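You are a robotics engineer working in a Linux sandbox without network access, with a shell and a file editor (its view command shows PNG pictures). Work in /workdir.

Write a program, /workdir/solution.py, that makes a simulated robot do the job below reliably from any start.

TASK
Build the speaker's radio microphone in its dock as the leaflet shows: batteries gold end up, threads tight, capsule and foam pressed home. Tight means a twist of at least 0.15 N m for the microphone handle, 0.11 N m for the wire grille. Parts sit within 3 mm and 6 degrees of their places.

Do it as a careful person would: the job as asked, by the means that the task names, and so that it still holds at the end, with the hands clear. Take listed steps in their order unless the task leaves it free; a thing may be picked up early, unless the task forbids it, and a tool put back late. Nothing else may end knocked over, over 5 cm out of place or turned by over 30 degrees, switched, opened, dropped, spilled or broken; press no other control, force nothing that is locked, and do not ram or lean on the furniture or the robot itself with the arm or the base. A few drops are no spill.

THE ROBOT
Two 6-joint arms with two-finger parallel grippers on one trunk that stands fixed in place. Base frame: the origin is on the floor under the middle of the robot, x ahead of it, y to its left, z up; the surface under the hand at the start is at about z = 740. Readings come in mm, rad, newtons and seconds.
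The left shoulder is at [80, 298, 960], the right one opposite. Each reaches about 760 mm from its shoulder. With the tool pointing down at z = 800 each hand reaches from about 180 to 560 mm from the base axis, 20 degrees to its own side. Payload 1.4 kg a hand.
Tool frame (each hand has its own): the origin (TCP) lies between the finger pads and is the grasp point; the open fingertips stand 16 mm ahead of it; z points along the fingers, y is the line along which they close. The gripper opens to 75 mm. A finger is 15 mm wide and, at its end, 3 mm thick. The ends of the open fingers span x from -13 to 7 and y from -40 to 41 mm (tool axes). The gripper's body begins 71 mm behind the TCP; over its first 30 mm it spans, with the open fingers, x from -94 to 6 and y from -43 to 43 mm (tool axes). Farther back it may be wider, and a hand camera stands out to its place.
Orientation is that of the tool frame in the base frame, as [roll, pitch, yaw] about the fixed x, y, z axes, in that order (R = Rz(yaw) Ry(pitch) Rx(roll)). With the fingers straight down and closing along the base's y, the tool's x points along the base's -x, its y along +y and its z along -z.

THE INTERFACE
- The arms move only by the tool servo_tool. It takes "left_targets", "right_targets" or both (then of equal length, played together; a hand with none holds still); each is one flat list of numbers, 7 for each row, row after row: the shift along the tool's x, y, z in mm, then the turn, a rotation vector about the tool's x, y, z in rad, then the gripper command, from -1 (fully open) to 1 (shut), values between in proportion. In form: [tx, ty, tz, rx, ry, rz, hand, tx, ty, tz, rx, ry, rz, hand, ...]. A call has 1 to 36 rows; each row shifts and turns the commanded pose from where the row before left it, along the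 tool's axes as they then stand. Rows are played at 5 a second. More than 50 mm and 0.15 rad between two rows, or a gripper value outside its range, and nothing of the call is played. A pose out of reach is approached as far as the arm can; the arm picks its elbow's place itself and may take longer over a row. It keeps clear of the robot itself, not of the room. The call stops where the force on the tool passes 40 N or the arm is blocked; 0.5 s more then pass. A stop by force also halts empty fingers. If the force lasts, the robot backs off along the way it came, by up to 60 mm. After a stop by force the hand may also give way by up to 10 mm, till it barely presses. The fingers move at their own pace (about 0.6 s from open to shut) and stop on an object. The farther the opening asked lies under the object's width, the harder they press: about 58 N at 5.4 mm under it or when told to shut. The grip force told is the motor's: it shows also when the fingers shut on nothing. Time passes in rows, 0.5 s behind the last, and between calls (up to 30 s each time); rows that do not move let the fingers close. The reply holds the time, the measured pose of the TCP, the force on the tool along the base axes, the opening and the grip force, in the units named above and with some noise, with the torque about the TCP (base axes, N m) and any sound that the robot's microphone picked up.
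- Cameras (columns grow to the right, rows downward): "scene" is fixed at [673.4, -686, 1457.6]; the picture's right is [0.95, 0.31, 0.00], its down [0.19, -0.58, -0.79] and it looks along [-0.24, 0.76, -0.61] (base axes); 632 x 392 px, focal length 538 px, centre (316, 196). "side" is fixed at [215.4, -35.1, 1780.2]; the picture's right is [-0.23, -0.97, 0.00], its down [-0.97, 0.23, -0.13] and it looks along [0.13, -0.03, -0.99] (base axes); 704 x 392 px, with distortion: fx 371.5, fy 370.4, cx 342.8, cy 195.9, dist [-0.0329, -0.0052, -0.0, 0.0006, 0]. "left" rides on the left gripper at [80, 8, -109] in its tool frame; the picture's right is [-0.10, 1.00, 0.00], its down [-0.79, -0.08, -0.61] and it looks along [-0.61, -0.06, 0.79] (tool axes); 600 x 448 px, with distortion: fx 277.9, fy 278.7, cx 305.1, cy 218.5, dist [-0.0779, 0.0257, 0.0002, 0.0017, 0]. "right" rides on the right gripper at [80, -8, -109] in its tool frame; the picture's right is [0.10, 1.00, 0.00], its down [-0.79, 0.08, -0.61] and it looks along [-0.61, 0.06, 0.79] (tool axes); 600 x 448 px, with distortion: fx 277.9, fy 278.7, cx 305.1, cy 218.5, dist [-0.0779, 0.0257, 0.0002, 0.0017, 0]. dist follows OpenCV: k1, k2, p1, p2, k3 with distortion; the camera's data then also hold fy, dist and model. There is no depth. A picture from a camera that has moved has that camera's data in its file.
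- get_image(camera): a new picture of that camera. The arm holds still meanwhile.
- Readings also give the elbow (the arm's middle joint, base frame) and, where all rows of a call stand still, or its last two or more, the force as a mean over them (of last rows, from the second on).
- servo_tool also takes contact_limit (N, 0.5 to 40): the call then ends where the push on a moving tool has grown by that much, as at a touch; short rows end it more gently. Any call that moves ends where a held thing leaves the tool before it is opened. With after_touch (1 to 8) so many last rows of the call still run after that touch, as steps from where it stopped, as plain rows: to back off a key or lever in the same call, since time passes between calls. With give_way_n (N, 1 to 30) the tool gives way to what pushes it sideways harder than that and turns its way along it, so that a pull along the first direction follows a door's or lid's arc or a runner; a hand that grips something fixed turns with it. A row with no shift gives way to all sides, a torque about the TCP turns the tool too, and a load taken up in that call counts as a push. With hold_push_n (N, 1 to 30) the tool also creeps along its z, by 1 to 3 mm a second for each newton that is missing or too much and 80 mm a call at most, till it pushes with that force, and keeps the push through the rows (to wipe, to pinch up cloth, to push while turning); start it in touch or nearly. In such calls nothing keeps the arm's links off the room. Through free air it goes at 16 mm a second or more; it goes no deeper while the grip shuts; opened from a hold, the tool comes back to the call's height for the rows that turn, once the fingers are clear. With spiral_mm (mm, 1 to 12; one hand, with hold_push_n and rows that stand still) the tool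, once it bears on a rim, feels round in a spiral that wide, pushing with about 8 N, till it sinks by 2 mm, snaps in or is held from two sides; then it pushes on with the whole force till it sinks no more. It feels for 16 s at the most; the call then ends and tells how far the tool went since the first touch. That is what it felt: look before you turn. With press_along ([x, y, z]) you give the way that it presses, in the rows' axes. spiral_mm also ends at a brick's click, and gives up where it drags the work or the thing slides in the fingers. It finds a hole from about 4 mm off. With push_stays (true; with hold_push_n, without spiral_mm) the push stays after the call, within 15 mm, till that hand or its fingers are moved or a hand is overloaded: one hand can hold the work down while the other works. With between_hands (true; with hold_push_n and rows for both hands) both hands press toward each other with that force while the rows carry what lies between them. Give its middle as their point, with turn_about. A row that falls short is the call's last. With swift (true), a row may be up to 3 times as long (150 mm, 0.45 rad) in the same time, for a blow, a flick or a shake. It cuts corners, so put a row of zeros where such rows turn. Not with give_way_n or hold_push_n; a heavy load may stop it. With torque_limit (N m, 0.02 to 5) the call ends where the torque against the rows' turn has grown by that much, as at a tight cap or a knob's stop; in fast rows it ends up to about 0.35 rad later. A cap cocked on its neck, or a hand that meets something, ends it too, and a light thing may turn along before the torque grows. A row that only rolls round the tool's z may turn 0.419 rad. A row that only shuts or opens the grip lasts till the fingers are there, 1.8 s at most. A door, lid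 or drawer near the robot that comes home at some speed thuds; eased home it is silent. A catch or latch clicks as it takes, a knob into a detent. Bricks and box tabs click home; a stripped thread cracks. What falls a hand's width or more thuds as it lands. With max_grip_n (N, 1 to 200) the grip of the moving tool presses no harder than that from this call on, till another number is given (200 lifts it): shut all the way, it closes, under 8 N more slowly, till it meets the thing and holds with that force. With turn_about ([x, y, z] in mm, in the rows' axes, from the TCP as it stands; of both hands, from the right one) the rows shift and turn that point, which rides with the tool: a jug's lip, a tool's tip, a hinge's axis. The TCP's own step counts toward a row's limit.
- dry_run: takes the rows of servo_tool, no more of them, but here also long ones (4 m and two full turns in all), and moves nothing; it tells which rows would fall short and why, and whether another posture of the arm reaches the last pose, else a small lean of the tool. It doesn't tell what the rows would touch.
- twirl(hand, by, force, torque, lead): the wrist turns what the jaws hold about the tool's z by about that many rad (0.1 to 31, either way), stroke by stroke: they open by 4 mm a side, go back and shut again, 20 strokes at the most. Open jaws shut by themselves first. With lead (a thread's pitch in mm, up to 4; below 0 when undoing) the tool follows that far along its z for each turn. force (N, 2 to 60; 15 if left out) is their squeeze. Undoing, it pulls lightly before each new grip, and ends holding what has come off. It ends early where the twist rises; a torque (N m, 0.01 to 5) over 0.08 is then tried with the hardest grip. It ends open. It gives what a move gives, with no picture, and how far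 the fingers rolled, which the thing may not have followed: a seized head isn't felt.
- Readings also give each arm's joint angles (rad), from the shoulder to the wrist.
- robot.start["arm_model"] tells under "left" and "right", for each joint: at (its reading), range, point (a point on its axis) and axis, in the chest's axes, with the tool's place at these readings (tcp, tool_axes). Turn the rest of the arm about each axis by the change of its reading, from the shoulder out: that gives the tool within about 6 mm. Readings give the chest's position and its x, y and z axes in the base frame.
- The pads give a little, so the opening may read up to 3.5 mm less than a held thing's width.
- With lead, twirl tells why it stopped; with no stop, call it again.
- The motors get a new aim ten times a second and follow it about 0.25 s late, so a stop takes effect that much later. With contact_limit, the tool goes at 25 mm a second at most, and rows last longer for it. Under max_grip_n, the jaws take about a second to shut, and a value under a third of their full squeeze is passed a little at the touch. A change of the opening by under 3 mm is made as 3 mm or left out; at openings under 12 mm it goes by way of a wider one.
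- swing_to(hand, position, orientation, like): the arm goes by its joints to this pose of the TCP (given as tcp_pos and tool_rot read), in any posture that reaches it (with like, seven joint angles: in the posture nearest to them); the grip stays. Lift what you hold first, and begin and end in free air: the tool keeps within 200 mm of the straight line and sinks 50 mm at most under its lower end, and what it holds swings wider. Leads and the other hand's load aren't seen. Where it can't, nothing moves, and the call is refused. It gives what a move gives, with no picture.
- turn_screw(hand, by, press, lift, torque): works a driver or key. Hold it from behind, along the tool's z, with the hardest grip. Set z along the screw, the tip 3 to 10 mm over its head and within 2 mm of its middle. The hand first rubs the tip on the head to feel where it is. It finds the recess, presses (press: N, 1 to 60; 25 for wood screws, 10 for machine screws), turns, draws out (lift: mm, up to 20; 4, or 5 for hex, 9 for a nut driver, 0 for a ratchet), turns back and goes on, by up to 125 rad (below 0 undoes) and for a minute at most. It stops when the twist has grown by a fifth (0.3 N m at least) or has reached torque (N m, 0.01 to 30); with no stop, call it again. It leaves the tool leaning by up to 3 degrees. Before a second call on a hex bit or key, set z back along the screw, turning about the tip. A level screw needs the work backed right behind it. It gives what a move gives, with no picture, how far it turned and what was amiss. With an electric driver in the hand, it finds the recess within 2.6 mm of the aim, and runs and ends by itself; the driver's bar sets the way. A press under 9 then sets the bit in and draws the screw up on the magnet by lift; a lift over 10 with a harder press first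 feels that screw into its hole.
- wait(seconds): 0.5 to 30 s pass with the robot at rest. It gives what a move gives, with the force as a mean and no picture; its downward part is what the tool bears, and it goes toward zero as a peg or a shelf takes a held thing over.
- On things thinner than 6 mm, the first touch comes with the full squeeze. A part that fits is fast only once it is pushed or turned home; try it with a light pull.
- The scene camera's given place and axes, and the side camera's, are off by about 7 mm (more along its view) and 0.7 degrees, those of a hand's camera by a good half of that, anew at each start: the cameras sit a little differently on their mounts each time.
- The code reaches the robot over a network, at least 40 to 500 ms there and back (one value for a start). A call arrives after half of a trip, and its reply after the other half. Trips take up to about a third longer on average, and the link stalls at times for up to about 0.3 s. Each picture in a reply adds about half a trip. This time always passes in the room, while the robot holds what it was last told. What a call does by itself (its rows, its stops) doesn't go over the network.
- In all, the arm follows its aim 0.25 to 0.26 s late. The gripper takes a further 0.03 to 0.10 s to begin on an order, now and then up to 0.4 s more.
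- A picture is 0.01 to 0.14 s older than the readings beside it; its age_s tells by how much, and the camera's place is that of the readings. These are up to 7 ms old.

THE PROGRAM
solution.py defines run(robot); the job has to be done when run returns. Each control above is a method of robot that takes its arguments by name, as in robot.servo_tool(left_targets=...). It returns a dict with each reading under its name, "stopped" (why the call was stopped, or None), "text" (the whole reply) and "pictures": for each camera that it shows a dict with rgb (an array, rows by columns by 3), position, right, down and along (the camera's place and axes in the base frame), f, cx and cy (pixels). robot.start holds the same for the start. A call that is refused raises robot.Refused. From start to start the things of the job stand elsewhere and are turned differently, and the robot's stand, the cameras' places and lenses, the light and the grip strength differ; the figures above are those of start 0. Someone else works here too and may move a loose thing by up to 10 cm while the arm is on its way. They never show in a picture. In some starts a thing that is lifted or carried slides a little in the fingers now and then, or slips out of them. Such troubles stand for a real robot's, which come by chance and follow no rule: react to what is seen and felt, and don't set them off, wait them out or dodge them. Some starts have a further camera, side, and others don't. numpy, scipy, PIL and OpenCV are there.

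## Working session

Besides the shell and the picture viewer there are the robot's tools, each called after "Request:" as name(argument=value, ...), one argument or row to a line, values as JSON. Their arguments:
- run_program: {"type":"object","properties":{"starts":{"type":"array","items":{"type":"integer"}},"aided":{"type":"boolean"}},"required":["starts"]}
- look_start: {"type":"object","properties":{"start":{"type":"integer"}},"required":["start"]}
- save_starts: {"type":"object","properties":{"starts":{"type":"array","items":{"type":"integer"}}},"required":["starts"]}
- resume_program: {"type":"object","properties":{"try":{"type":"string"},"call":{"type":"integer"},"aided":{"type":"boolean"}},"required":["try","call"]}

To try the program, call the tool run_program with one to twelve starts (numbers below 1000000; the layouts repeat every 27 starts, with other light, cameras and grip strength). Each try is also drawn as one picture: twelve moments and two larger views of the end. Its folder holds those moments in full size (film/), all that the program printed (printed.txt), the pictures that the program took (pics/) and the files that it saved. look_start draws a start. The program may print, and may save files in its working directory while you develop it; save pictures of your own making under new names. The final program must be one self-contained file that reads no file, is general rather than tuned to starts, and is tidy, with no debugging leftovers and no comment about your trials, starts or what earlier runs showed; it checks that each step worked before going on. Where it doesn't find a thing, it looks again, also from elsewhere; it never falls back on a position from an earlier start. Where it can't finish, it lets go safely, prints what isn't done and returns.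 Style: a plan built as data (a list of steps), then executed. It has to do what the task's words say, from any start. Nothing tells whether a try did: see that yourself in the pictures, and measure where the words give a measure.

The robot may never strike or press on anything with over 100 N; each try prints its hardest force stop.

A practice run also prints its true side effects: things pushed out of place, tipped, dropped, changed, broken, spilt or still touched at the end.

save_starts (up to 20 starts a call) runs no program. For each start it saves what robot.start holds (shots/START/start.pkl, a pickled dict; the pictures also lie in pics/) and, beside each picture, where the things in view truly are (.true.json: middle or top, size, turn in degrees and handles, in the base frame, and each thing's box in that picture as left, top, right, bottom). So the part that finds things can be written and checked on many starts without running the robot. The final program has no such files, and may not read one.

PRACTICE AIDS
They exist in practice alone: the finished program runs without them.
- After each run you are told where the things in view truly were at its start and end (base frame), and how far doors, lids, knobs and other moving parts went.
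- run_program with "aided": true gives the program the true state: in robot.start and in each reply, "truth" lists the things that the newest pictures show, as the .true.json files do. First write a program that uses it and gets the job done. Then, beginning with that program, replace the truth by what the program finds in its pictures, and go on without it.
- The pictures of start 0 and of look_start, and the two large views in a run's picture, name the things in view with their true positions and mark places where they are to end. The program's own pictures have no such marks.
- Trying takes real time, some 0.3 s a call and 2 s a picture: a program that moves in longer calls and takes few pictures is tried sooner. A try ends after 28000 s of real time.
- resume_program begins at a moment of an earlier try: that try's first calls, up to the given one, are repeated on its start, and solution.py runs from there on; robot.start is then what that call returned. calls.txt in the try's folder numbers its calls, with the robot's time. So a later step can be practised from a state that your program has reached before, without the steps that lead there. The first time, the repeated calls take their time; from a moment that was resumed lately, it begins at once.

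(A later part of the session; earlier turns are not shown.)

```bash
cd /workdir && cat src/h_finding.py src/i_planning.py
```

```text
# ---------------------------------------------------------------- finding things

SURVEY = [(290, 330, 980, 0, 0), (420, 340, 980, 15, 25), (440, 190, 960, -40, 28),
          (400, 30, 950, -15, 25), (280, 30, 960, -55, 0), (270, 170, 970, 15, -3)]
SLOPES = {'dock': [0], 'barrel': [0, 90, 180], 'battery': [0, 90, 180], 'handle': [90, 0, 180], 'six-sided ring': [0],
          'channel ring': [0], 'capsule': [90, 180, 0], 'grille': [0], 'foam': [0], 'cell holder': [0], 'capsule holder': [0]}
DEPTH = 220
Sighting = namedtuple('Sighting', 'score name view pixel attitude')


def resting(shape, place, attitude=np.eye(4)):
    """The pose on the table with that attitude and the shape's middle over `place`."""
    lowest = apply(attitude, shape.points - shape.middle)[:, 2].min()
    return frame([*place[:2], TABLE - lowest]) @ attitude @ frame(-shape.middle)


def attitudes(name):
    """The ways in which a thing may rest on the table, each as a list of its turns."""
    folds = SHAPES[name].folds
    for slope in np.radians(SLOPES[name]):
        if np.sin(slope) < .01:
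            yield turn(Z, np.radians(np.arange(0, 360 / folds, 12) if folds else [0])) @ turn(Y, slope)
        else:
            rolls = turn(Z, np.radians([0, 45, 90, 135] if folds else [0]))
            yield (turn(Z, np.radians(np.arange(0, 360, 15)))[:, None] @ turn(Y, slope) @ rolls).reshape(-1, 4, 4)


class Finder(Cell):
    """Finds things as patches of their colour that nothing known explains, and vets each find in other pictures."""

    def missing(self):
        return [t for t in self.things if t.pose is None]

    def recall(self, view):
        view.camera.parent.moved_to(view.reading)

    def under(self, view, pixel, shape, attitude):
        """The resting pose whose middle shows at that pixel."""
        C = view.camera.world()
        ray = C[:3, :3] @ view.picture.ray(pixel)
        drop = apply(resting(shape, (0, 0), attitude), shape.middle)[2] - C[2, 3]
        return resting(shape, C[:3, 3] + ray * drop / min(ray[2], -.05), attitude)

    def explained(self, view):
        """The pixels that known things and the hands cover."""
        mask = np.zeros(view.picture.classes.shape, np.uint8)
        for body in view.bodies:
            for solid in body.shape.solids if body.known else ():
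                P = apply(view.placed(body), solid.points)
                P = P[P[:, 2] > .5 * norm(P[:, :2])]
                if len(P) > 2:
                    cv2.fillConvexPoly(mask, cv2.convexHull(np.round(view.picture.pixel(P)).astype(np.int32)), 1)
        return cv2.dilate(mask, np.ones((5, 5), np.uint8)) > 0

    def patches(self, view, name, free):
        """The middles of the patches that have about the colour and size of that thing."""
        shape, pic, C = SHAPES[name], view.picture, view.camera.world()
        mask = (np.isin(pic.classes, shape.colours[shape.colours != OTHER]) & free).astype(np.uint8)
        mask = cv2.morphologyEx(mask, cv2.MORPH_CLOSE, np.ones((3, 3), np.uint8))
        if shape.radius > 20:
            mask = cv2.morphologyEx(mask, cv2.MORPH_OPEN, np.ones((3, 3), np.uint8))
        for u, v, w, h, area in cv2.connectedComponentsWithStats(mask)[2][1:]:
            if area >= 20:
                pixel = np.array([u + (w - 1) / 2, v + (h - 1) / 2])
                middle = apply(self.under(view, pixel, shape, frame()), shape.middle)
                corners = unit(pic.ray(pixel + np.array([[-w, 0], [w, 0], [0, -h], [0, h]]) / 2))
                span = norm(corners[::2] - corners[1::2]).max() * norm(middle - C[:3, 3])
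                if 120 < middle[0] < 820 and abs(middle[1]) < 620 and .7 < span / shape.size < 2.6:
                    yield pixel

    def sight(self, view, name, pixel):
        """The resting pose of that thing which fits best round a pixel."""
        shape, to_camera, found = SHAPES[name], inv(view.camera.world()), []
        for rank, turns in enumerate(attitudes(name)):
            W = self.under(view, pixel, shape, turns[0])
            blockers, middle, tries = view.blockers(shape, to_camera @ W), apply(W, shape.middle), []
            reach = int(min(3 + .35 * shape.size * view.picture.focal[0] / apply(to_camera, middle)[2], 25))
            for attitude in turns:
                line = view.outline(shape, to_camera @ frame(middle) @ attitude @ frame(-shape.middle), blockers, 4)
                if line and line.share > .5:
                    tries.append((*view.search(line.pixels, line.normals, (reach / 3.5) ** 2 * np.eye(2)), attitude))
            for shift, _, attitude in sorted(tries, key=lambda t: -t[1])[:3]:
                W = self.under(view, pixel + shift, shape, attitude)
                A = adjoint(inv(W) @ frame(apply(W, shape.middle)))
                fit = view.fit_shape(shape, to_camera @ W, blockers, A * np.square([3, 3, 5, .05, .05, .15]) @ A.T)
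                if fit and fit.count > 20:
                    found.append(Sighting(fit.score * fit.share ** .5 * .93 ** rank, name, view,
                                          view.picture.pixel(apply(to_camera @ W @ step(fit.step), shape.middle)), attitude))
        return max(found, key=lambda s: s.score, default=None)

    def vet(self, thing, sighting, views):
        """Takes a sighting into the belief if most other pictures that should show the thing bear it out."""
        before, view = self.belief.snapshot(), sighting.view
        thing.lay(self.under(view, sighting.pixel, thing.shape, sighting.attitude), 60, .2)
        view.pin(thing, sighting.pixel, 2)
        scores = []
        for other in sorted(views, key=lambda v: (v.camera is not view.camera, norm(v.reading - view.reading))):
            self.recall(other)
            other.track(thing)
            if other.shows(thing):
                scores.append(other.seen[thing].score)
        good = np.array(scores) > .5
        if good.sum() < max(2, .55 * len(good)):
            self.belief.restore(before)

    def hunt(self, views):
        """Looks for all missing things in those pictures."""
        sightings = []
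        for view in views:
            self.recall(view)
            free = ~self.explained(view)
            for name in dict.fromkeys(t.name for t in self.missing()):
                sightings += [self.sight(view, name, pixel) for pixel in self.patches(view, name, free)]
        vetted = []
        for s in sorted((s for s in sightings if s and s.score > .4), key=lambda s: -s.score):
            thing = next((t for t in self.missing() if t.name == s.name), None)
            if thing and vetted.count(thing) < 6:
                self.recall(s.view)
                middles = [apply(s.view.placed(t), t.shape.middle) for t in self.known()]
                if all(norm(np.cross(m, unit(s.view.picture.ray(s.pixel)))) > 12 for m in middles):
                    vetted.append(thing)
                    self.vet(thing, s, views)
        for arm in self.arms:
            arm.read(self.reply)

    def sweep(self, shift=(0, 0, 0), yaw=0):
        """Pictures of the whole table from both hands."""
        views = []
        for arm in self.arms:
            self.park(self.other(arm))
            arm.opening = FULL_OPENING
            for x, y, z, heading, tilt in SURVEY:
                q = arm.ik(frame(np.add([x, y * arm.side, z], shift)) @ turn(Z, np.radians(heading + yaw) * arm.side)
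                           @ turn(Y, -np.radians(tilt)) @ DOWN)
                if arm.room(q) > .02 and self.clearance(arm, q[None], FULL_OPENING)[0] > 20:
                    self.travel(arm, q)
                    views.append(self.look(arm))
        return views

    def measure_field(self, views):
        """The field is where the things stand, widened to both sides as far as the table shows bare wood."""
        known = self.known()
        middles = np.array([t.middle()[:2] for t in known])
        self.low, self.high = middles.min(0), middles.max(0)
        self.high[0] = max(t.middle()[0] + t.shape.radius * (t.pose[2, 2] > .9) for t in known)
        xs, ys = np.arange(self.low[0], self.low[0] + DEPTH, 6), np.arange(-480, 480, 6)
        P = np.stack(np.meshgrid(xs, ys, [TABLE]), -1).reshape(-1, 3)
        bare = np.min([t.shape.gap(apply(inv(t.world()), P)) for t in known], 0) < 12
        for view in views:
            self.recall(view)
            Q = apply(inv(view.camera.world()), P)
            uv = view.picture.pixel(Q)
            bare |= (Q[:, 2] > .7 * norm(Q[:, :2])) & view.picture.inside(uv) & (view.picture.class_at(uv) == WOOD)
        ends = np.r_[-480, ys[bare.reshape(len(ys), -1).mean(1) < .9], 480]
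        self.low[1] = min(self.low[1], ends[ends < self.low[1]].max(initial=-480) + 12)
        self.high[1] = max(self.high[1], ends[ends > self.high[1]].min(initial=480) - 12)
        for arm in self.arms:
            arm.read(self.reply)

    def survey(self, views=()):
        """Looks the table over, and again from other places as long as a part is missing."""
        views = list(views)
        for shift, yaw in (((0, 0, 0), 0), ((25, 40, -15), 30), ((25, -40, -15), -25)):
            if any(t.name in PARTS for t in self.missing()):
                views += self.sweep(shift, yaw)
                for _ in range(2):
                    self.hunt(views)
        return views

    def inspect(self, place):
        """Pictures of a place from as different sides as the nearer arm can take."""
        arm = min(self.arms, key=lambda arm: norm(place - arm.base.pose[:3, 3]))
        self.park(self.other(arm))
        arm.opening = FULL_OPENING
        T = SPINS[::2, None, None] @ turn(Y, np.radians([0, -20, -40]))[:, None] @ DOWN @ SPINS[::6] @ frame(-140 * Z)
        Q = arm.ik(frame(place) @ T.reshape(-1, 4, 4))
        Q = Q[arm.room(Q) > .05]
        Q = Q[self.clearance(arm, Q, FULL_OPENING) > 25] if len(Q) else Q
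        eyes = apply(arm.fk(Q), arm.camera.pose[:3, 3])
        novelty, views = 100 + norm((eyes - place)[:, :2]) / 2, []
        for _ in range(3 * (len(Q) > 0)):
            i = (novelty - 15 * norm(Q - arm.q)).argmax()
            novelty = np.minimum(novelty, norm(eyes - eyes[i]))
            self.travel(arm, Q[i])
            views.append(self.look(arm))
        return views

    def review(self, place):
        """Looks at a place, forgets the things that are not where they were, and seeks them."""
        views, doubted = self.inspect(place), []
        for thing in self.known():
            scores = [v.seen[thing].score for v in views if v.shows(thing)]
            if scores and np.median(scores) < .45:
                doubted.append((thing, thing.parent, thing.pose))
                thing.pose = None
        for _ in range(2):
            self.hunt(views)
        self.survey(views)
        for thing, parent, pose in doubted:
            if thing.pose is None and (parent or thing.name not in PARTS[1:]):
                thing.put(parent, pose, [1, 1, 1, .02, .02, .1])
            elif parent or thing.name != 'dock' or len(self.stack()) == 1:
                thing.done = False
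# ---------------------------------------------------------------- choosing grasps

PITCHES = np.radians([0, 7, -7, *range(15, 136, 15), *range(-15, -136, -15)])
PAD_SPOTS = [(0, 0), (0, 6), (0, 11), (2, 13), (-2, 13)]
HOP = 7.
Hold = namedtuple('Hold', 'pose cost slant')
Grip = namedtuple('Grip', 'width give force holds')
Goal = namedtuple('Goal', 'pose rise')
Grasps = namedtuple('Grasps', 'poses cost slant grip opening')
Choice = namedtuple('Choice', 'cost arm grasp grip opening direct')


def across(*heights):
    return [Hold(frame(h * Z) @ turn(Y, pitch) @ DOWN @ frame([-x, 0, -ahead]), ahead / 12 + .1 * i, abs(pitch))
            for i, h in enumerate(heights) for pitch in PITCHES for x, ahead in PAD_SPOTS]


def endwise(length):
    return [Hold(frame(length / 2 * Z) @ turn(X, side * np.pi / 2) @ frame([-x, 0, -ahead]), 4 + ahead / 12, np.pi)
            for side in (-1, 1) for x, ahead in PAD_SPOTS]


def by_wall(radius):
    """One fingertip in the bore, only half way down, so that the ring can start onto the neck."""
    return [Hold(frame([0, side * radius, 4.2 + 5 * abs(pitch)]) @ turn(Y, pitch) @ DOWN @ frame([1, 0, -15.2]), 0, abs(pitch))
            for side in (-1, 1) for pitch in np.radians([0, -7, 7, -15, -30])]


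# A part is joined in its first grip, slanted by SLANTS at most; a second grip only serves to shift it on the table.
GRIPS = {
    'dock': [Grip(62, 5, 58, across(24))],
    'barrel': [Grip(36, 5, 45, across(56, 42))],
    'battery': [Grip(13.4, 4, 25, across(42, 28)), Grip(50, 5, 15, endwise(50))],
    'handle': [Grip(38, 5, 58, across(66, 45))],
    'six-sided ring': [Grip(8, 6, 10, by_wall(18)), Grip(44, 16, 4, across(5))],
    'channel ring': [Grip(39.7, 5, 15, across(5))],
    'capsule': [Grip(22.4, 4, 45, across(20)), Grip(32, 5, 20, endwise(32))],
    'grille': [Grip(47.4, 6, 40, across(27))],
    'foam': [Grip(58.5, 20, 3, across(20))],
}
SLANTS = {'dock': .9, 'barrel': .7, 'battery': .7, 'handle': 1.6, 'six-sided ring': .6, 'channel ring': .6,
          'capsule': 1.6, 'grille': .6, 'foam': .8}


def grasps(name, grip, spare):
    """Tool poses on a part, by spin and kind, with the cost of each and each kind's slant to the part's axis."""
    shape, opening = SHAPES[name], min(grip.width + spare, FULL_OPENING)
    G, cost, slant = (np.array(column) for column in zip(*grip.holds))
    balls = hand_balls(opening + 7 * (shape.folds == 6))
    clear = ((shape.gap(apply(G, balls[:, :3])) - balls[:, 3]).min(1) > 1) | (G[:, 1, 3] ** 2 > 100) & (shape.folds == 6)
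    on_flats = (np.arange(24) % 4 == 2) | (shape.folds != 6)
    return Grasps(SPINS[:, None] @ G[clear], np.where(on_flats[:, None], cost[clear], np.inf), slant[clear], grip, opening)


def headroom(shape, W, T):
    """How far the hand must rise from T for its fingertips to clear a shape at W."""
    top = apply(W, shape.skin)[..., 2].max(-1)
    return np.maximum(top - apply(T, [[-6, 0, 15], [7, 0, 15]])[..., 2].min(-1) + 14, 40)


class Planner(Finder):
    """Finds the hand and grasp that bring a part to its goal, by way of the table where no single grasp serves."""

    def strain(self, arm, T, rise, opening):
        """A cost for working at each tool pose and `rise` above it; endless where that cannot be done."""
        balls = hand_balls(opening)
        lowest = (T[..., 2, :3] @ balls[:, :3].T - balls[:, 3] * np.where(balls[:, 3] > 4, 1.5, 1)).min(-1)
        fine = (lowest + T[..., 2, 3] > TABLE + .4) & (T[..., 2, 2] < .05)
        T, rise = T[fine], np.broadcast_to(rise, fine.shape)[fine]
        cost = np.full(fine.shape, np.inf)
        if len(T):
            room = np.minimum(arm.room(arm.ik(T)), arm.room(arm.ik(raised(T, rise))))
            cost[fine] = np.where(room > .03, 8 * np.maximum(.15 - room, 0) + 2 * (1 + T[:, 2, 2]), np.inf)
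        return cost

    def crowding(self, arm, T, rise, opening, own=(), close=()):
        """A cost for the nearness of things on the way down to each tool pose; fingers may come near `close` ones."""
        gap = np.full(len(T), np.inf)
        for share in (0, .5, 1):
            q = np.nan_to_num(arm.ik(raised(T, share * np.asarray(rise))))
            gap = np.minimum(gap, self.clearance(arm, q, opening, [*own, *close], alone=True))
        balls = hand_balls(opening)
        for thing in close:
            if thing not in own:
                gaps = thing.shape.gap(apply(inv(thing.world()) @ raised(T, 3), balls[:, :3])) - balls[:, 3]
                gap = np.minimum(gap, (gaps + np.where(balls[:, 3] < 4, 3, -3)).min(1).clip(max=5) * 3 - 6)
        return np.where(gap > 3, np.maximum(14 - gap, 0) / 5, np.inf)

    def workable(self, arm, T, rise, opening, own=(), close=()):
        cost = self.strain(arm, T, rise, opening)
        fine = np.isfinite(cost)
        if fine.any():
            cost[fine] += self.crowding(arm, T[fine], np.broadcast_to(rise, fine.shape)[fine], opening, own, close)
        return cost

    def free_spots(self, thing, margin):
        """Places on the table among the things, with the gap that a thing's middle would have there."""
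        xs = np.arange(self.low[0] + margin / 6, min(self.high[0] - margin, self.low[0] + DEPTH), 12)
        ys = np.arange(self.low[1] + margin, self.high[1] - margin, 12)
        P = np.stack(np.meshgrid(xs, ys, [TABLE + 5]), -1).reshape(-1, 3)
        others = [t for t in self.known() if t is not thing and not t.parent]
        gaps = [norm((P - t.middle())[:, :2]) - t.shape.radius - 45 * (t.name == 'dock')
                if t.pose[2, 2] > .9 and t.name in PARTS else t.shape.gap(apply(inv(t.pose), P)) for t in others]
        return P, np.min(gaps, 0)

    def way_stations(self, thing):
        """Poses in which a part may be set down to be taken anew, upright or lying, each with a cost."""
        P, gap = self.free_spots(thing, 25)
        gap = gap - max(thing.shape.size, 30)
        reach = np.sort([norm((P - arm.base.pose[:3, 3])[:, :2]) for arm in self.arms], 0)
        cost = np.maximum(45 - gap, 0) / 12 + np.maximum(reach[1] - 430, 0) / 120 + np.abs(reach[0] - 380) / 150
        cost[gap < 8] = np.inf
        may_lie = thing.world()[2, 2] < .9 and 90 in SLOPES[thing.name]
        stations = []
        for rank in range(8):
            i = cost.argmin()
            if np.isfinite(cost[i]):
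                extra = max(45 - gap[i], 0) / 12
                stations.append((resting(thing.shape, P[i]), extra))
                if rank < 3 and may_lie:
                    stations += [(resting(thing.shape, P[i], spin @ turn(Y, np.pi / 2)), extra) for spin in SPINS[::3]]
                cost[norm(P - P[i]) < 70] = np.inf
        return stations

    def strains(self, thing, pose, grasp):
        """By arm, spin and kind of grasp, the cost of holding the part at that pose."""
        T = pose @ grasp.poses
        return np.array([self.strain(arm, T, headroom(thing.shape, pose, T), grasp.opening) for arm in self.arms])

    def finishes(self, thing, goal, grasp):
        """Likewise for its goal, where it may be turned about its axis as its seat allows."""
        slant, T = SLANTS[thing.name], goal.pose @ grasp.poses
        rise, fit = np.maximum(headroom(thing.shape, goal.pose, T), goal.rise), grasp.slant <= slant
        cost = np.full((2, *rise.shape), np.inf)
        for a, arm in enumerate(self.arms):
            cost[a][:, fit] = self.workable(arm, T[:, fit], rise[:, fit], grasp.grip.width + 8, [thing], self.stack())
        cost += 4 * (grasp.slant / slant) ** 2
        return np.minimum(cost, np.roll(cost, 12, 1)) if thing.name == 'barrel' else cost.min(1, keepdims=True)

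    def detours(self, thing, goal):
        """The way stations, each with the cost of going on from there to the goal."""
        stations, grasp = self.way_stations(thing), grasps(thing.name, GRIPS[thing.name][0], 16)
        onward = end = self.finishes(thing, goal, grasp).min(1, keepdims=True)
        there = [self.strains(thing, pose, grasp).min(1, keepdims=True) + extra for pose, extra in stations]
        for _ in range(2):
            rest = [(cost + grasp.cost.min(0) + onward).min() + HOP for cost in there]
            onward = np.min([end] + [cost + r for cost, r in zip(there, rest)], 0)
        return [(pose, extra + r) for (pose, extra), r in zip(stations, rest) if np.isfinite(r)]

    def cheapest(self, thing, grasp, onward, best, direct):
        """Improves on a choice if one of these grasps, with that cost of going on, can."""
        W, near = thing.world(), self.stack() if thing.parent else ()
        for arm, total in zip(self.arms, self.strains(thing, W, grasp) + grasp.cost + onward):
            order = np.argsort(total, None)
            for first in range(0, len(order), 100):
                i = np.unravel_index(order[first:first + 100], total.shape)
                if total[i][0] < best.cost:
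                    T = W @ grasp.poses[i]
                    cost = total[i] + self.crowding(arm, T, headroom(thing.shape, W, T), grasp.opening, [thing], near)
                    if cost.min() < best.cost:
                        best = Choice(cost.min(), arm, grasp.poses[i][cost.argmin()], grasp.grip, grasp.opening, direct)
        return best

    def choose(self, thing, goal=None):
        """The best way to take a part for that goal or, with none, to set it aside; and where it may be set down."""
        kinds = [(grasps(thing.name, grip, spare), penalty) for grip in GRIPS[thing.name] for spare, penalty in ((20, 0), (9, 4))]
        best, stations = Choice(np.inf, None, None, None, None, False), []
        for grasp, penalty in kinds[:2] if goal else ():
            if best.cost > penalty + 2:
                best = self.cheapest(thing, grasp, self.finishes(thing, goal, grasp) + penalty, best, True)
        if best.cost > HOP + 2:
            stations = self.detours(thing, goal) if goal else self.way_stations(thing)
            for grasp, penalty in kinds if stations else ():
                if best.cost > HOP + penalty + 2:
                    onward = [self.strains(thing, pose, grasp).min(1, keepdims=True) + rest for pose, rest in stations]
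                    best = self.cheapest(thing, grasp, np.min(onward, 0) + penalty, best, False)
        return best, stations

    def hindrance(self, thing, goal):
        """A loose part without which this one could be taken."""
        loose = [t for t in self.known() if t.name in PARTS[1:] and t is not thing and not t.parent]
        for other in sorted(loose, key=lambda t: norm(t.middle() - thing.middle()))[:3]:
            pose, other.pose = other.pose, None
            freed = self.choose(thing, goal)[0].arm
            other.pose = pose
            if freed and self.choose(other)[0].arm:
                return other
        raise Setback(f'no hand can take the {thing.name}')

    def shadow(self, thing, P):
        """What it would cost to fetch a part with the microphone standing at each of those places."""
        grip = GRIPS[thing.name][-(thing.shape.folds == 6)]
        grasp, costs = grasps(thing.name, grip, 12), [np.full(len(P), 40)]
        T = thing.world() @ grasp.poses
        for arm in self.arms:
            hop = np.clip((norm((P - arm.base.pose[:3, 3])[:, :2]) - 420) / 100, 0, 1)
            cost = self.strain(arm, T, 40, grasp.opening) + grasp.cost
            fine = np.flatnonzero(np.isfinite(cost))
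            fine = fine[::len(fine) // 150 + 1]
            if len(fine):
                poses, askew = T.reshape(-1, 4, 4)[fine], grasp.slant[fine % T.shape[1]] > SLANTS[thing.name]
                cost = cost.ravel()[fine] + self.crowding(arm, poses, 40, grasp.opening, [thing, self.things[0]])
                centres, r = arm.balls(arm.ik(poses), grasp.opening)
                for C, c, regrasp in zip(centres[:, r > 6], cost, askew):
                    width = np.where(C[:, 2] - r[r > 6] < TABLE + 25, 56, 28) + r[r > 6] - 300 * (C[:, 2] > TABLE + 270)
                    gap = (norm(P[:, None, :2] - C[:, :2]) - width).min(1)
                    costs.append(c + np.where(gap > 4, np.maximum(30 - gap, 0) / 10, 30) + HOP * np.maximum(hop, regrasp))
        return np.min(costs, 0)

    def site(self, dock):
        """Where the dock should stand: in good reach from above, and out of the way to the other parts."""
        P, gap = self.free_spots(dock, 56)
        P, gap = np.vstack([P[gap > 64], dock.middle()]), np.r_[gap[gap > 64], 100]
        reach = np.min([norm((P - arm.base.pose[:3, 3])[:, :2]) for arm in self.arms], 0)
        cost = np.maximum(reach - 330, 0) ** 2 / 400 + np.maximum(270 - reach, 0) / 5
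        cost += np.maximum(90 - gap, 0) / 10 + np.maximum(290 - P[:, 0], 0) / 8
        cost[:-1] += HOP
        for thing in self.known():
            if thing.name in PARTS[1:]:
                cost += self.shadow(thing, P)
        return frame([*P[cost.argmin(), :2], TABLE])
```

```bash
cd /workdir && cat src/j_handling.py src/k_mating.py src/l_job.py
```

```text
# ---------------------------------------------------------------- picking and placing

class Handler(Planner):
    def refit(self, view, thing):
        """Seeks a held part that has slid or swung in the fingers."""
        pose, tries = thing.pose, []
        for swing in np.radians(np.arange(-60, 61, 12)):
            thing.pose = turn(Y, swing) @ pose
            fit = view.fit(thing, 6 * thing.play())
            tries.append((fit.score * fit.share ** .2 if fit else 0, thing.pose))
        score, moved = max(tries, key=lambda t: t[0])
        thing.pose = pose
        if score > max(view.seen[thing].score + .1, .5):
            thing.pose = moved
            thing.loosen(6 * thing.play())
            view.track(thing)

    def confirm(self, arm, *things):
        """Takes a picture, and makes sure that those things and the load are where the belief has them."""
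        if arm.load and not arm.holds():
            raise Setback(f'the {arm.load.name} has slipped out')
        view = self.look(arm)
        if arm.load and view.shows(arm.load, .15) and view.seen[arm.load].score < .6:
            self.refit(view, arm.load)
        for thing in (arm.load, *things):
            if view.shows(thing, .3) and view.seen[thing].score < .35:
                raise Setback(f'the {thing.name} is not where it should be')
        return view

    def come_down(self, arm, goal):
        """Lowers the open hand, the last stretch slowly."""
        self.slide(arm, raised(goal, 9), .45)
        self.slide(arm, goal, .15)
        self.settle(arm, goal, 2.2, 2)
        if norm((arm.world() - goal)[:3, 3]) > 6:
            raise Setback(f'something is in the way of the {arm.name} hand')

    def pick(self, thing, choice):
        arm, planned = choice.arm, thing.world() @ choice.grasp
        self.park(self.other(arm))
        arm.opening = choice.opening
        rise = headroom(thing.shape, thing.world(), planned)
        self.travel(arm, arm.reach(raised(planned, rise)))
        self.confirm(arm, thing)
        goal = thing.world() @ choice.grasp
        if norm((goal - planned)[:3, 3]) > 12:
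            raise Setback(f'the {thing.name} has moved')
        self.settle(arm, raised(goal, rise), 4, 1)
        self.come_down(arm, goal)
        self.clasp(arm, choice.grip)
        if not arm.holds():
            raise Setback(f'the {thing.name} was missed')
        held = inv(arm.world()) @ thing.world()
        axis, middle = held[:3, 2], apply(held, thing.shape.middle)
        squared = unit(axis * ([0, 1, 0] if abs(axis[1]) > .7 else [1, 0, 1]))
        aside = apply(inv(choice.grasp), thing.shape.middle)[1]
        thing.put(arm, frame((aside - middle[1]) * Y) @ turn(np.cross(axis, squared), 1., middle) @ held,
                  [1, .3 + abs(aside) / 25, .8, .01 + abs(aside) / 400, .025, .03], frame(middle))
        arm.load = thing
        self.slide(arm, raised(goal, rise), .5)
        self.settle(arm, raised(goal, rise), 6, 2)
        self.confirm(arm)

    def carry(self, arm, poses, rise, cost=0):
        """Brings the held part over the best of those poses, and tells which that is."""
        thing = arm.load
        T = poses @ inv(thing.pose)
        rises = np.maximum(headroom(thing.shape, poses, T), rise)
        cost = cost + self.workable(arm, T, rises, arm.width + 8, [thing], self.stack())
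        cost += .3 * np.abs(np.nan_to_num(arm.ik(T)[:, 5]))
        i = cost.argmin()
        if not np.isfinite(cost[i]):
            raise Setback(f'the {thing.name} cannot be put there as it is held')
        self.travel(arm, arm.reach(raised(T[i], rise)))
        return i

    def let_go(self, arm, thing, spare=16):
        """Opens, and lifts the hand clear of the part."""
        self.open(arm, arm.grip.width + spare if arm.grip else arm.opening)
        arm.load = None
        self.slide(arm, raised(arm.world(), headroom(thing.shape, thing.world(), arm.world())), .45)

    def set_down(self, arm, stations):
        """Puts the held part on the table at the best of those poses, each given with a cost."""
        thing = arm.load
        poses = np.concatenate([pose @ SPINS for pose, _ in stations])
        pose = poses[self.carry(arm, poses, 40, np.repeat([cost for _, cost in stations], len(SPINS)))]
        self.confirm(arm)
        goal = pose @ inv(thing.pose)
        self.slide(arm, raised(goal, 8), .45)
        self.settle(arm, raised(goal, 8), 3, 1)
        self.slide(arm, raised(goal, -2.5), .12, free=False)
        self.follow(arm, [arm.q], free=False, push=WEIGHTS.get(thing.name, 0) + .5)
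        thing.lay(pose, 3, .06)
        self.let_go(arm, thing)
        self.confirm(arm, thing)

    def fetch(self, thing, goal):
        """Gets a part into a hand that can take it to its goal."""
        for _ in range(5):
            part, (choice, stations) = thing, self.choose(thing, goal)
            if not choice.arm:
                part = self.hindrance(thing, goal)
                choice, stations = self.choose(part)
            self.pick(part, choice)
            if choice.direct:
                return choice.arm
            self.set_down(choice.arm, stations)
        raise Setback(f'the {thing.name} does not come into a fit grasp')

    def free_hand(self, arm):
        """Sets down what the hand still holds, opens it and lifts it clear."""
        thing = arm.load
        if thing and (not arm.holds() or 'left the tool' in str(self.reply.get('stopped'))):
            thing.pose = thing.parent = arm.load = None
        if arm.grip and not arm.load:
            self.open(arm, arm.width + 14)
        self.back_off(arm)
        if arm.load:
            self.set_down(arm, self.way_stations(thing))
# ---------------------------------------------------------------- joining parts

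# Heights over a part's seat: where it meets the rim, where the hand leaves it, and where it then lies.
Mate = namedtuple('Mate', 'mouth release rest overhang')
MATES = {
    'barrel': Mate(20.3, 0, 0, 0),
    'battery': Mate(38, 18, 0, 0),
    'handle': Mate(11, 3.5, 3.5, 12),
    'six-sided ring': Mate(26.6, 22.4, 0, 0),
    'channel ring': Mate(18.3, 0, 0, 0),
    'capsule': Mate(8.6, .6, .6, 0),
    'grille': Mate(8.7, 4, 4, 23),
    'foam': Mate(24, 1, 1, 14),
}
ROUND = turn(Z, np.arange(16) * np.pi / 4)[:, :3, 0]
TIP = frame([-.5, 0, -15.2])


class Builder(Handler):
    def jostle(self):
        """After a touch the dock may have shifted, and the barrel has come back upright in it."""
        for thing in self.stack():
            if thing.name == 'dock':
                thing.loosen(thing.spread([.7, .7, 0, 0, 0, .01]))
            elif thing.name == 'barrel':
                thing.put(thing.parent, thing.seat, [.3, .3, .2, .004, .004, .025])

    def line_up(self, arm, goal):
        """Holds the part at a goal that each new picture may correct."""
        for _ in range(3):
            self.slide(arm, goal(), .3)
            self.settle(arm, goal(), 1.3, 2)
            self.confirm(arm, self.things[0])
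            if norm(unstep(inv(goal()) @ arm.world()) * [1, 1, 1, 60, 60, 30]) < 2.2:
                break

    def insert(self, arm, host, seat):
        """Lowers the held part onto its host with a light push, and rocks it round wherever it catches."""
        thing, mate = arm.load, MATES[arm.load.name]

        def tool(level, lean=np.zeros(3)):
            return raised(host.world() @ seat @ frame(R=rot(lean)), level) @ inv(thing.pose)

        def height():
            return (thing.world() - host.world() @ seat)[2, 3]

        def sink(level):
            path = [arm.reach(tool(h)) for h in (level + 2, level, level)]
            self.follow(arm, path, .2, free=False, push=np.outer([0, 0, -push], Z))

        def rock(angle):
            leans = [*angle * ROUND, np.zeros(3)]
            self.follow(arm, [arm.reach(tool(height() - 1, lean)) for lean in leans], .5, free=False, push=push)

        if mate.overhang:
            self.line_up(arm, lambda: tool(mate.mouth + mate.overhang + 6))
        for attempt in range(6):
            self.line_up(arm, lambda: tool(mate.mouth + 5))
            level, stalls, push = mate.mouth - 1, 0, 1.5 + .4 * attempt + WEIGHTS.get(thing.name, 0) / 2
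            sink(level)
            while stalls < 2 and height() > mate.release + 1.5:
                before = height()
                if before > level - 2:
                    rock(.09 if before > mate.mouth - 6 else .025)
                level = max(height() - 7, mate.release)
                if height() > mate.release + 1.5:
                    sink(level)
                stalls = 0 if height() < before - 2 else stalls + 1
            if height() < min(mate.release + 3.5, mate.mouth - 2.2):
                return
            self.jostle()
        raise Setback(f'the {thing.name} does not go in')

    def place(self, thing, host, seat):
        """Takes a part to its seat on the host and leaves it there."""
        mate = MATES[thing.name]
        rise = mate.mouth + mate.overhang + 18 - mate.release
        arm = self.fetch(thing, Goal(raised(host.world() @ seat, mate.release), rise))
        seats = seat @ (SPINS[::12] if thing.name == 'barrel' else SPINS)
        seat = seats[self.carry(arm, raised(host.world() @ seats, mate.release), rise)]
        self.confirm(arm, self.things[0])
        self.insert(arm, host, seat)
        self.follow(arm, [arm.q], free=False, push=WEIGHTS.get(thing.name, 0) + .5)
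        thing.seat = seat
        thing.put(host, raised(seat, mate.rest), [.3, .3, .6, .008, .008, .1])
        self.jostle()
        self.let_go(arm, thing, 8 if thing.name == 'battery' else 14)
        self.confirm(arm, thing)

    def best_stroke(self, thing, opening):
        """The arm and the longest run of tool poses, clockwise, in which a hand can turn a part on the stack."""
        level, count, best = GRIPS[thing.name][0].holds[0].pose[2, 3], 60, (0, None, None)
        upright = frame(thing.world()[:3, 3])
        for arm in self.arms:
            for pitch in PITCHES[:4].tolist() + [-PITCHES[3], .5, -.5]:
                T = upright @ turn(Z, -np.arange(count) * 2 * np.pi / count) @ frame(level * Z) @ turn(Y, pitch) @ DOWN
                fine = np.isfinite(self.workable(arm, T, 6, opening, self.stack()))
                for first in np.flatnonzero(fine & ~np.roll(fine, 1)):
                    length = np.roll(fine, -first).argmin()
                    worth = length / (1 + 5 * abs(pitch))
                    if worth > best[0] and length > 5:
                        best = worth, arm, np.roll(T, -first, 0)[:length]
        if best[1] is None:
            raise Setback(f'no hand can turn the {thing.name}')
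        return best[1:]

    def screw(self, thing, torque):
        """Runs a part down its thread stroke by stroke, then tightens it in small steps till the wrist feels the torque."""
        grip = GRIPS[thing.name][0]._replace(force=58)
        opening = grip.width + 14
        arm, stroke = self.best_stroke(thing, opening)
        rises = headroom(thing.shape, thing.world(), stroke)
        entry = (self.strain(arm, stroke, rises, opening).clip(max=50) + np.arange(len(stroke)) / 100).argmin()
        self.park(self.other(arm))
        arm.opening = opening
        self.travel(arm, arm.reach(raised(stroke[entry], rises[entry])))
        stroke = inv(frame(thing.world()[:3, 3])) @ stroke
        self.confirm(arm, thing)
        stroke = frame(thing.world()[:3, 3]) @ stroke
        self.come_down(arm, stroke[entry])
        path = np.array([arm.reach(T) for T in stroke])
        for _ in range(60):
            at = norm(path - arm.q).argmin()
            if at:
                self.follow(arm, path[at - 1::-1])
            self.clasp(arm, grip)
            if not arm.holds():
                raise Setback(f'the {thing.name} is not where it should be turned')
            tight = self.stroke(arm, thing, path, torque)
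            self.open(arm, opening)
            if tight or thing.turned > 30:
                break
        thing.put(thing.parent, thing.seat, [.3, .3, .5, .006, .006, .1])
        self.jostle()
        self.let_go(arm, thing, 14)
        if not tight:
            raise Setback(f'the thread of the {thing.name} does not take')
        self.confirm(arm, thing)

    def stroke(self, arm, thing, path, torque):
        """One turn of the wrist; the push keeps the dock from turning along. Tells whether the thread is tight."""
        at, slack = 0., 9
        while at < len(path) - 1.6:
            before = at
            if slack > 6:
                self.follow(arm, path[int(at) + 1:], free=False, push=4, torque_limit=.1)
                at, slack = float(norm(path - arm.q).argmin()), 0
            else:
                at += .55
                self.follow(arm, [path[int(at)] + at % 1 * (path[int(at) + 1] - path[int(at)])], free=False, push=13)
                slack = 0 if arm.twist > .12 else slack + 1
                if arm.twist > torque:
                    self.follow(arm, [arm.q], free=False)
                    return True
            thing.turned += (at - before) * np.pi / 30
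        self.follow(arm, [arm.q], free=False)
        return False

    def press(self, thing, opening):
        """Presses a part home with the fingertips, harder and harder till it snaps."""
        top = frame(apply(thing.world(), (thing.shape.height - opening / 10) * Z))
        T = (top @ SPINS[:, None] @ turn(Y, PITCHES[:4]) @ DOWN @ TIP).reshape(-1, 4, 4)
        costs = [self.workable(arm, T, 25, opening, self.stack()) + 25 * (1 + T[:, 2, 2]) for arm in self.arms]
        a, i = np.unravel_index(np.argmin(costs), np.shape(costs))
        if not np.isfinite(costs[a][i]):
            raise Setback(f'no hand can press the {thing.name}')
        arm, touch = self.arms[a], inv(thing.world()) @ T[i]
        self.park(self.other(arm))
        arm.opening = opening
        self.travel(arm, arm.reach(raised(T[i], 25)))
        self.confirm(arm, thing)
        touch = thing.world() @ touch
        self.slide(arm, raised(touch, 6), .3)
        self.settle(arm, raised(touch, 6), 1.5)
        self.slide(arm, raised(touch, -4), .1, free=False)
        q, level, push = arm.q, arm.world()[2, 3], 0.
        while arm.force[2] < (14 if 'snap' in self.heard else 31) and push < 48 and arm.world()[2, 3] > level - 16:
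            push += 4
            self.follow(arm, [q], .3, free=False, push=push)
        pressed = 'snap' in self.heard or arm.force[2] >= 31
        self.follow(arm, [q], .5, free=False)
        thing.put(thing.parent, thing.seat, [.3, .3, .5, .006, .006, .1])
        self.jostle()
        self.slide(arm, raised(touch, 30), .45)
        if not pressed:
            raise Setback(f'the {thing.name} did not take the push')
        self.confirm(arm, thing)
# ---------------------------------------------------------------- the job

Step = namedtuple('Step', 'part host seat finish amount')
PLAN = [
    Step('dock', None, None, None, None),
    Step('barrel', 'dock', (0, 0, 9.3), None, None),
    Step('battery', 'barrel', (-7.98, 0, 39), None, None),
    Step('battery', 'barrel', (7.98, 0, 39), None, None),
    Step('handle', 'barrel', (0, 0, 65.8), 'screw', .35),
    Step('six-sided ring', 'handle', (0, 0, 78.2), None, None),
    Step('channel ring', 'handle', (0, 0, 87), None, None),
    Step('capsule', 'handle', (0, 0, 96.6), 'press', 4),
    Step('grille', 'handle', (0, 0, 96), 'screw', .3),
    Step('foam', 'grille', (0, 0, 13.5), 'press', 22),
]
TRIES_A_STEP = 7


class Job(Builder):
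    def do(self, step, thing):
        self.heard = ''
        if not thing.known:
            raise Setback(f'the {thing.name} is not found')
        if step.host is None:
            site = self.site(thing)
            if norm((site - thing.world())[:2, 3]) > 5:
                self.set_down(self.fetch(thing, Goal(site, 40)), [(site, 0)])
        elif thing.seat is None or not thing.stacked:
            self.place(thing, self.things[PARTS.index(step.host)], frame(step.seat))
        if step.finish:
            getattr(self, step.finish)(thing, step.amount)
        thing.done = True

    def recover(self, thing):
        """Frees the hands, and looks anew at where the trouble was."""
        arm = self.active
        place = arm.world()[:3, 3]
        for _ in range(3):
            try:
                self.free_hand(arm)
                return self.review(self.trouble_spot(place, thing))
            except Setback as setback:
                print(f'While recovering, {setback}.')

    def trouble_spot(self, hand, thing):
        if thing.known and norm((thing.middle() - hand)[:2]) < 120:
            return thing.middle()
        return np.r_[hand[:2], TABLE + 20]

    def withdraw(self):
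        for arm in self.arms:
            try:
                if arm.grip:
                    self.free_hand(arm)
                self.park(arm)
            except Setback as setback:
                print(f'While withdrawing, {setback}.')

    def execute(self, plan):
        self.measure_field(self.survey())
        self.work(plan)

    def work(self, plan):
        """Takes the first step that is not done, till all are done or one has failed too often."""
        failures = dict.fromkeys(self.things, 0)
        while undone := [(step, thing) for step, thing in zip(plan, self.things) if not thing.done]:
            step, thing = undone[0]
            try:
                self.do(step, thing)
            except Setback as setback:
                print(f'Setback: {setback}.')
                failures[thing] += 1
                if failures[thing] == TRIES_A_STEP:
                    break
                self.recover(thing)
        self.withdraw()
        print('Not done: ' + ', '.join(step.part for step, _ in undone) if undone else 'The microphone is built.')


def run(robot):
    Job(robot).execute(PLAN)
```

```bash
cd /workdir && cat tools/dev.py tools/aided.py tools/rerun.py tools/trace.py tools/ed.py; cat solution.py; ls; ls runs* tries* 2>/dev/null | tail
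```

```text
# development harness: loads src/*.py into one namespace, adds logging and truth helpers
import glob, pickle, time, sys, os
import types
if 'mic' not in sys.modules:
    sys.modules['mic'] = types.ModuleType('mic')
    for _f in sorted(glob.glob('/workdir/src/*.py')): exec(compile(open(_f).read(), _f, 'exec'), sys.modules['mic'].__dict__)
from mic import *
import mic
np.set_printoptions(precision=1, suppress=True, linewidth=170)
LONG = {'microphone dock': 'dock', 'battery barrel': 'barrel', 'slim battery': 'battery', 'six-sided ring': 'six-sided ring', 'channel ring': 'channel ring', 'microphone handle': 'handle', 'microphone capsule': 'capsule', 'wire grille': 'grille', 'foam windscreen': 'foam', 'cell holder': 'cell holder', 'capsule holder': 'capsule holder'}
def tpose(t):
    n = LONG[t['name']]; S = SHAPES[n]; yaw = np.radians(t['yaw'])
    if t['tilt'] < 45: return frame([*t['centre'][:2], t['foot_top_z'][0]]) @ turn(Z, yaw)
    c = np.array(t['centre'], float); c[2] = 740 + S.radius
    return frame(c) @ turn(Z, yaw + np.pi) @ turn(Y, np.pi / 2) @ frame(-S.middle)
class Spy:
    """wraps the robot; logs every call and reply"""
    def __init__(s, robot):
        s.robot, s.start, s.Refused, s.log, s.T = robot, robot.start, robot.Refused, [('start', {}, robot.start)], {}
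        s.note(robot.start)
    def note(s, r):
        t = r.get('truth') or []
        for n in set(x['name'] for x in t):
            if n in LONG: s.T[LONG[n]] = [x for x in t if x['name'] == n]
    def __getattr__(s, name):
        def f(**k):
            r = getattr(s.robot, name)(**k); s.log.append((name, k, r)); s.note(r)
            if r.get('stopped'): print('   [%d] stopped: %s' % (len(s.log) - 1, r['stopped']))
            return r
        return f
    def save(s): pickle.dump(s.log, open('log.pkl', 'wb'))
    def extra(s):
        return ' | '.join(l for l in s.log[-1][2]['text'].split('\n') if not l.startswith(('stops so', 'left_', 'right_', 'chest', 'time', 'left joints', 'right joints')))
class Replay:
    """plays a log back as a robot"""
    class Refused(Exception): pass
    def __init__(s, path): s.log = pickle.load(open(path, 'rb')); s.start = s.log[0][2]; s.i = 0
    def __getattr__(s, name):
        def f(**k):
            s.i += 1; assert s.log[s.i][0] == name, (s.i, name, s.log[s.i][0]); return s.log[s.i][2]
        return f
def seed(cell, truth, spread=8):
    for t in truth or []:
        if t['name'] in LONG:
            same = [x for x in cell.things if x.name == LONG[t['name']]]; T = tpose(t)
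            if any(x.pose is not None and (len(same) == 1 or norm(x.world()[:3, 3] - T[:3, 3]) < 35) for x in same): continue
            for x in same:
                if x.pose is None: x.lay(T, spread, .05); break
def draw(view, s=2, g=.7):
    pic = view.picture; im = cv2.resize((255 * (pic.rgb / 255.) ** g).astype(np.uint8), None, fx=s, fy=s, interpolation=cv2.INTER_CUBIC)
    for t in view.bodies:
        if not t.known or t.name == 'palm': continue
        o = view.outline(*view.setting(t), 3.5)
        if o:
            for u in o.pixels: cv2.circle(im, tuple(np.round((u + .5) * s - .5).astype(int)), 1, (255, 0, 255), -1)
    return im
def save(im, path): cv2.imwrite(path, im[..., ::-1])
def sheet(ims, cols, path):
    h = max(i.shape[0] for i in ims); w = max(i.shape[1] for i in ims); S = np.zeros(((len(ims) + cols - 1) // cols * h, cols * w, 3), np.uint8)
    for n, i in enumerate(ims): S[n // cols * h:n // cols * h + i.shape[0], n % cols * w:n % cols * w + i.shape[1]] = i
    save(S, path)
def replay_views(path, seeding=True):
    """feeds a log's readings and pictures through the estimator (no grasps)"""
    R = Replay(path); c = Cell(R); seed(c, R.start.get('truth'))
    for i, (name, k, r) in enumerate(R.log[1:], 1):
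        if name == 'get_image':
            if k['camera'] not in ('left', 'right'): continue
            R.i = i - 1; v = c.look(c.arms[k['camera'] == 'right']); yield c, v, r; seed(c, r.get('truth'))
        elif 'left_tcp_pos' in r:
            for a in c.arms: a.read(r)

def checkpoint(c, spy, tag):
    r, c.robot, rep, c.reply = c.robot, None, c.reply, None; c.calls = len(spy.log) - 1 + spy.__dict__.get('base', 0)
    pickle.dump(c, open(f'cp_{tag}.pkl', 'wb')); c.robot, c.reply = r, rep
    print(f'== checkpoint {tag} at call {c.calls}')
def restore(path, spy, calls=None):
    c = pickle.load(open(path, 'rb')); c.robot = spy; spy.base = calls or c.calls; c.reply = spy.start
    for t in c.things: t.shape = SHAPES[t.name]
    for a in c.arms:
        a.__dict__.setdefault('grip', None)
        for k, f in a.fingers.items(): f.shape = FINGERS[k]
    return c
def part(c, n, i=0): return [t for t in c.things if t.name == n][i]
def tell(c, spy, *things):
    for t in things:
        if t.name not in spy.T: continue
        W = t.world(); x = min(spy.T[t.name], key=lambda x: norm(x['centre'] - t.middle()))
        print('    %s est %s tilt %.1f yaw %.0f | true %s tilt %s yaw %s z %s' % (t.name, t.middle(), np.degrees(np.arccos(min(1, W[2, 2]))), np.degrees(np.arctan2(W[1, 0], W[0, 0])), x['centre'], x['tilt'], x['yaw'], x['foot_top_z']))
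def scores(v): return ' '.join('%s %.2f' % (t.name[:7], f.score) for t, f in v.seen.items() if f)

def tr(spy, *names): return ' '.join('%s %s z%s t%s y%.0f' % (n[:4], x['centre'][:2], x['foot_top_z'][0], x['tilt'], x['yaw']) for n in names for x in spy.T.get(n, []))
exec(open('/workdir/tools/dev.py').read())
import traceback
class Aided(Job):
    def n(s): return len(s.robot.log) - 1 + s.robot.__dict__.get('base', 0)
    def look(s, arm):
        s.view = v = Job.look(s, arm); return v
    def confirm(s, arm, *things):
        s.view = None
        try: return Job.confirm(s, arm, *things)
        finally:
            v = s.view; ts = [t for t in (arm.load, *things) if t]
            print('  [%d] %s w%.1f' % (s.n(), arm.name[0], arm.width), ' '.join('%s:%s' % (t.name[:7], v and v.seen.get(t) and '%.2f/%d/%.1f' % (v.seen[t].score, v.seen[t].count, v.seen[t].share)) for t in ts), end=''); tell(s, s.robot, ts[0]) if ts[0].name in s.robot.T else print()
    def do(s, step, thing):
        v, s.view = getattr(s, 'view', None), None
        checkpoint(s, s.robot, str(s.n())); print('STEP', step.part)
        Job.do(s, step, thing)
    def pick(s, thing, c):
        print('  pick', thing.name, c.arm.name, 'cost %.1f opening %.0f direct %s' % (c.cost, c.opening, c.direct)); Job.pick(s, thing, c)
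    def survey(s, views=()):
        v = Job.survey(s, views); print('  [%d] survey: %d views, missing %s' % (s.n(), len(v), [t.name for t in s.missing()])); return v
    def review(s, place):
        print('  [%d] review at' % s.n(), place); Job.review(s, place)
mic.Aided = Aided; Aided.__module__ = 'mic'
class Tee:
    def __init__(s): s.f = open('out.txt', 'w', buffering=1); s.o = sys.stdout
    def write(s, t):
        s.f.write(t)
        if t.startswith(('Setback', 'While', 'Not done', 'The mic', 'Traceback')): s.o.write(t + '\n')
    def flush(s): pass
def run(robot):
    sys.stdout = Tee()
    spy = Spy(robot); c = Aided(spy); t0 = time.process_time()
    try: c.execute(PLAN)
    except Exception: print('Traceback ' + traceback.format_exc()[-900:])
    finally: spy.save(); print('calls', len(spy.log), 'cpu %.0f' % (time.process_time() - t0))
# replays a logged aided run through the current code from a checkpoint, up to a call; gives the views
exec(open('/workdir/tools/aided.py').read())
class Stop(Exception): pass
class Again:
    class Refused(Exception): pass
    def __init__(s, log, i, end, base=0): s.full, s.i, s.end, s.T, s.start = log, i, end, {}, log[i][2]; s.log = log[:i + 1]; s.base = base
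    note = Spy.note
    def __getattr__(s, name):
        if name.startswith('_'): raise AttributeError
        def f(**k):
            if s.i >= s.end: raise Stop
            s.i += 1
            if s.full[s.i][0] != name: print('DIVERGED at', s.i, name, s.full[s.i][0]); raise Stop
            s.log.append(s.full[s.i]); s.note(s.full[s.i][2]); return s.full[s.i][2]
        return f
def rerun(run, end, quiet=True):
    log = pickle.load(open(f'/workdir/runs/{run}/log.pkl', 'rb'))
    cps = sorted(int(f.split('cp_')[1][:-4]) for f in glob.glob(f'/workdir/runs/{run}/cp_*.pkl'))
    base = cps[0] if len(log) <= cps[-1] else 0
    cp = max(c for c in cps if c < end); R = Again(log, cp - base, end - base, base)
    c = restore(f'/workdir/runs/{run}/cp_{cp}.pkl', R); R.base = base; c.views = []
    look = c.look
    def spy(arm):
        v = look(arm); v.call = c.n(); v.image = draw(v); c.views.append(v); return v
    c.look = spy
    globals()['checkpoint'] = lambda *a: 0
    out = sys.stdout
    if quiet: sys.stdout = open('/tmp/rerun.txt', 'w')
    try: c.work(PLAN)
    except Stop: pass
    finally: sys.stdout = out
    return c
def zoom(v, thing=None, half=110):
    im = v.image
    if thing is None: return im
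    u = np.clip((v.picture.pixel(apply(v.placed(thing), thing.shape.middle)) * 2).astype(int), half, np.array(im.shape[1::-1]) - half)
    return cv2.resize(im[u[1] - half:u[1] + half, u[0] - half:u[0] + half], (440, 440), interpolation=cv2.INTER_CUBIC)
PAL = np.array([(0, 0, 0), (120, 100, 70), (200, 200, 220), (255, 255, 0), (0, 200, 0), (150, 50, 0)], np.uint8)
def zoomc(v, thing, half=110):
    im, v.image = v.image, cv2.resize(PAL[v.picture.classes], None, fx=2, fy=2, interpolation=cv2.INTER_NEAREST); z = zoom(v, thing, half); v.image = im; return z
_checkpoint = checkpoint
def resume(robot, run, call):
    """the cell as it was after that call, now on the live robot"""
    c = rerun(run, call); sys.stdout = Tee(); spy = Spy(robot); spy.base = call; spy.T.update(c.robot.T); c.robot = spy
    del c.look, c.views; globals()['checkpoint'] = _checkpoint
    return c, spy
def guarded(f):
    def run(robot):
        try: f(robot)
        except Exception: print('Traceback ' + traceback.format_exc()[-1200:])
    return run
def go_on(run, call, fix=None):
    """run(robot) that continues the job from a checkpoint"""
    def f(robot):
        sys.stdout = Tee(); spy = Spy(robot); c = restore(f'/workdir/runs/{run}/cp_{call}.pkl', spy)
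        if fix: fix(c)
        try: c.work(PLAN)
        finally: spy.save(); print('calls', len(spy.log))
    return guarded(f)
# prints goal and reached place of the held part for each move of the insertions between two calls
exec(open('/workdir/tools/rerun.py').read())
run,a,b=sys.argv[1],int(sys.argv[2]),int(sys.argv[3])
ins,fol=Builder.insert,Cell.follow
def insert(s,arm,host,seat):
    s.G=lambda: host.world()@seat
    try: ins(s,arm,host,seat)
    finally: s.G=None
def follow(s,arm,path,*p,**k):
    r=fol(s,arm,path,*p,**k)
    if getattr(s,'G',None) and s.n()>=a:
        G=s.G(); W=arm.load.world(); Wg=arm.fk(path[-1])@arm.load.pose
        tilt=np.degrees(rotvec(W[:3,:3]@G[:3,:3].T))
        print(s.n(),'%2d'%len(path),'goal',(Wg-G)[:3,3],'at',(W-G)[:3,3],'rot',tilt,'F',arm.force,file=sys.stderr)
    return r
Builder.insert=insert; Cell.follow=follow
c=rerun(run,b)
def sub(f,a,b):
    f='/workdir/'+f; s=open(f).read(); assert s.count(a)==1,(f,s.count(a),a); open(f,'w').write(s.replace(a,b))
def between(f,a,z,b):
    """replaces from a up to (not including) z"""
    f='/workdir/'+f; s=open(f).read(); assert s.count(a)==1,(f,s.count(a),a); i=s.index(a); j=s.index(z,i+1) if z else len(s); open(f,'w').write(s[:i]+b+s[j:])
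exec(open('/workdir/tools/rerun.py').read())
run = go_on('027_start1', 289)
pics
runs
shots
solution.py
src
src_ctx4
start0
tools
view
025_start1
025_start3
025_start4
026_start0
027_start1
027_start3
028_start1
029_start1
030_start1
031_start1
```

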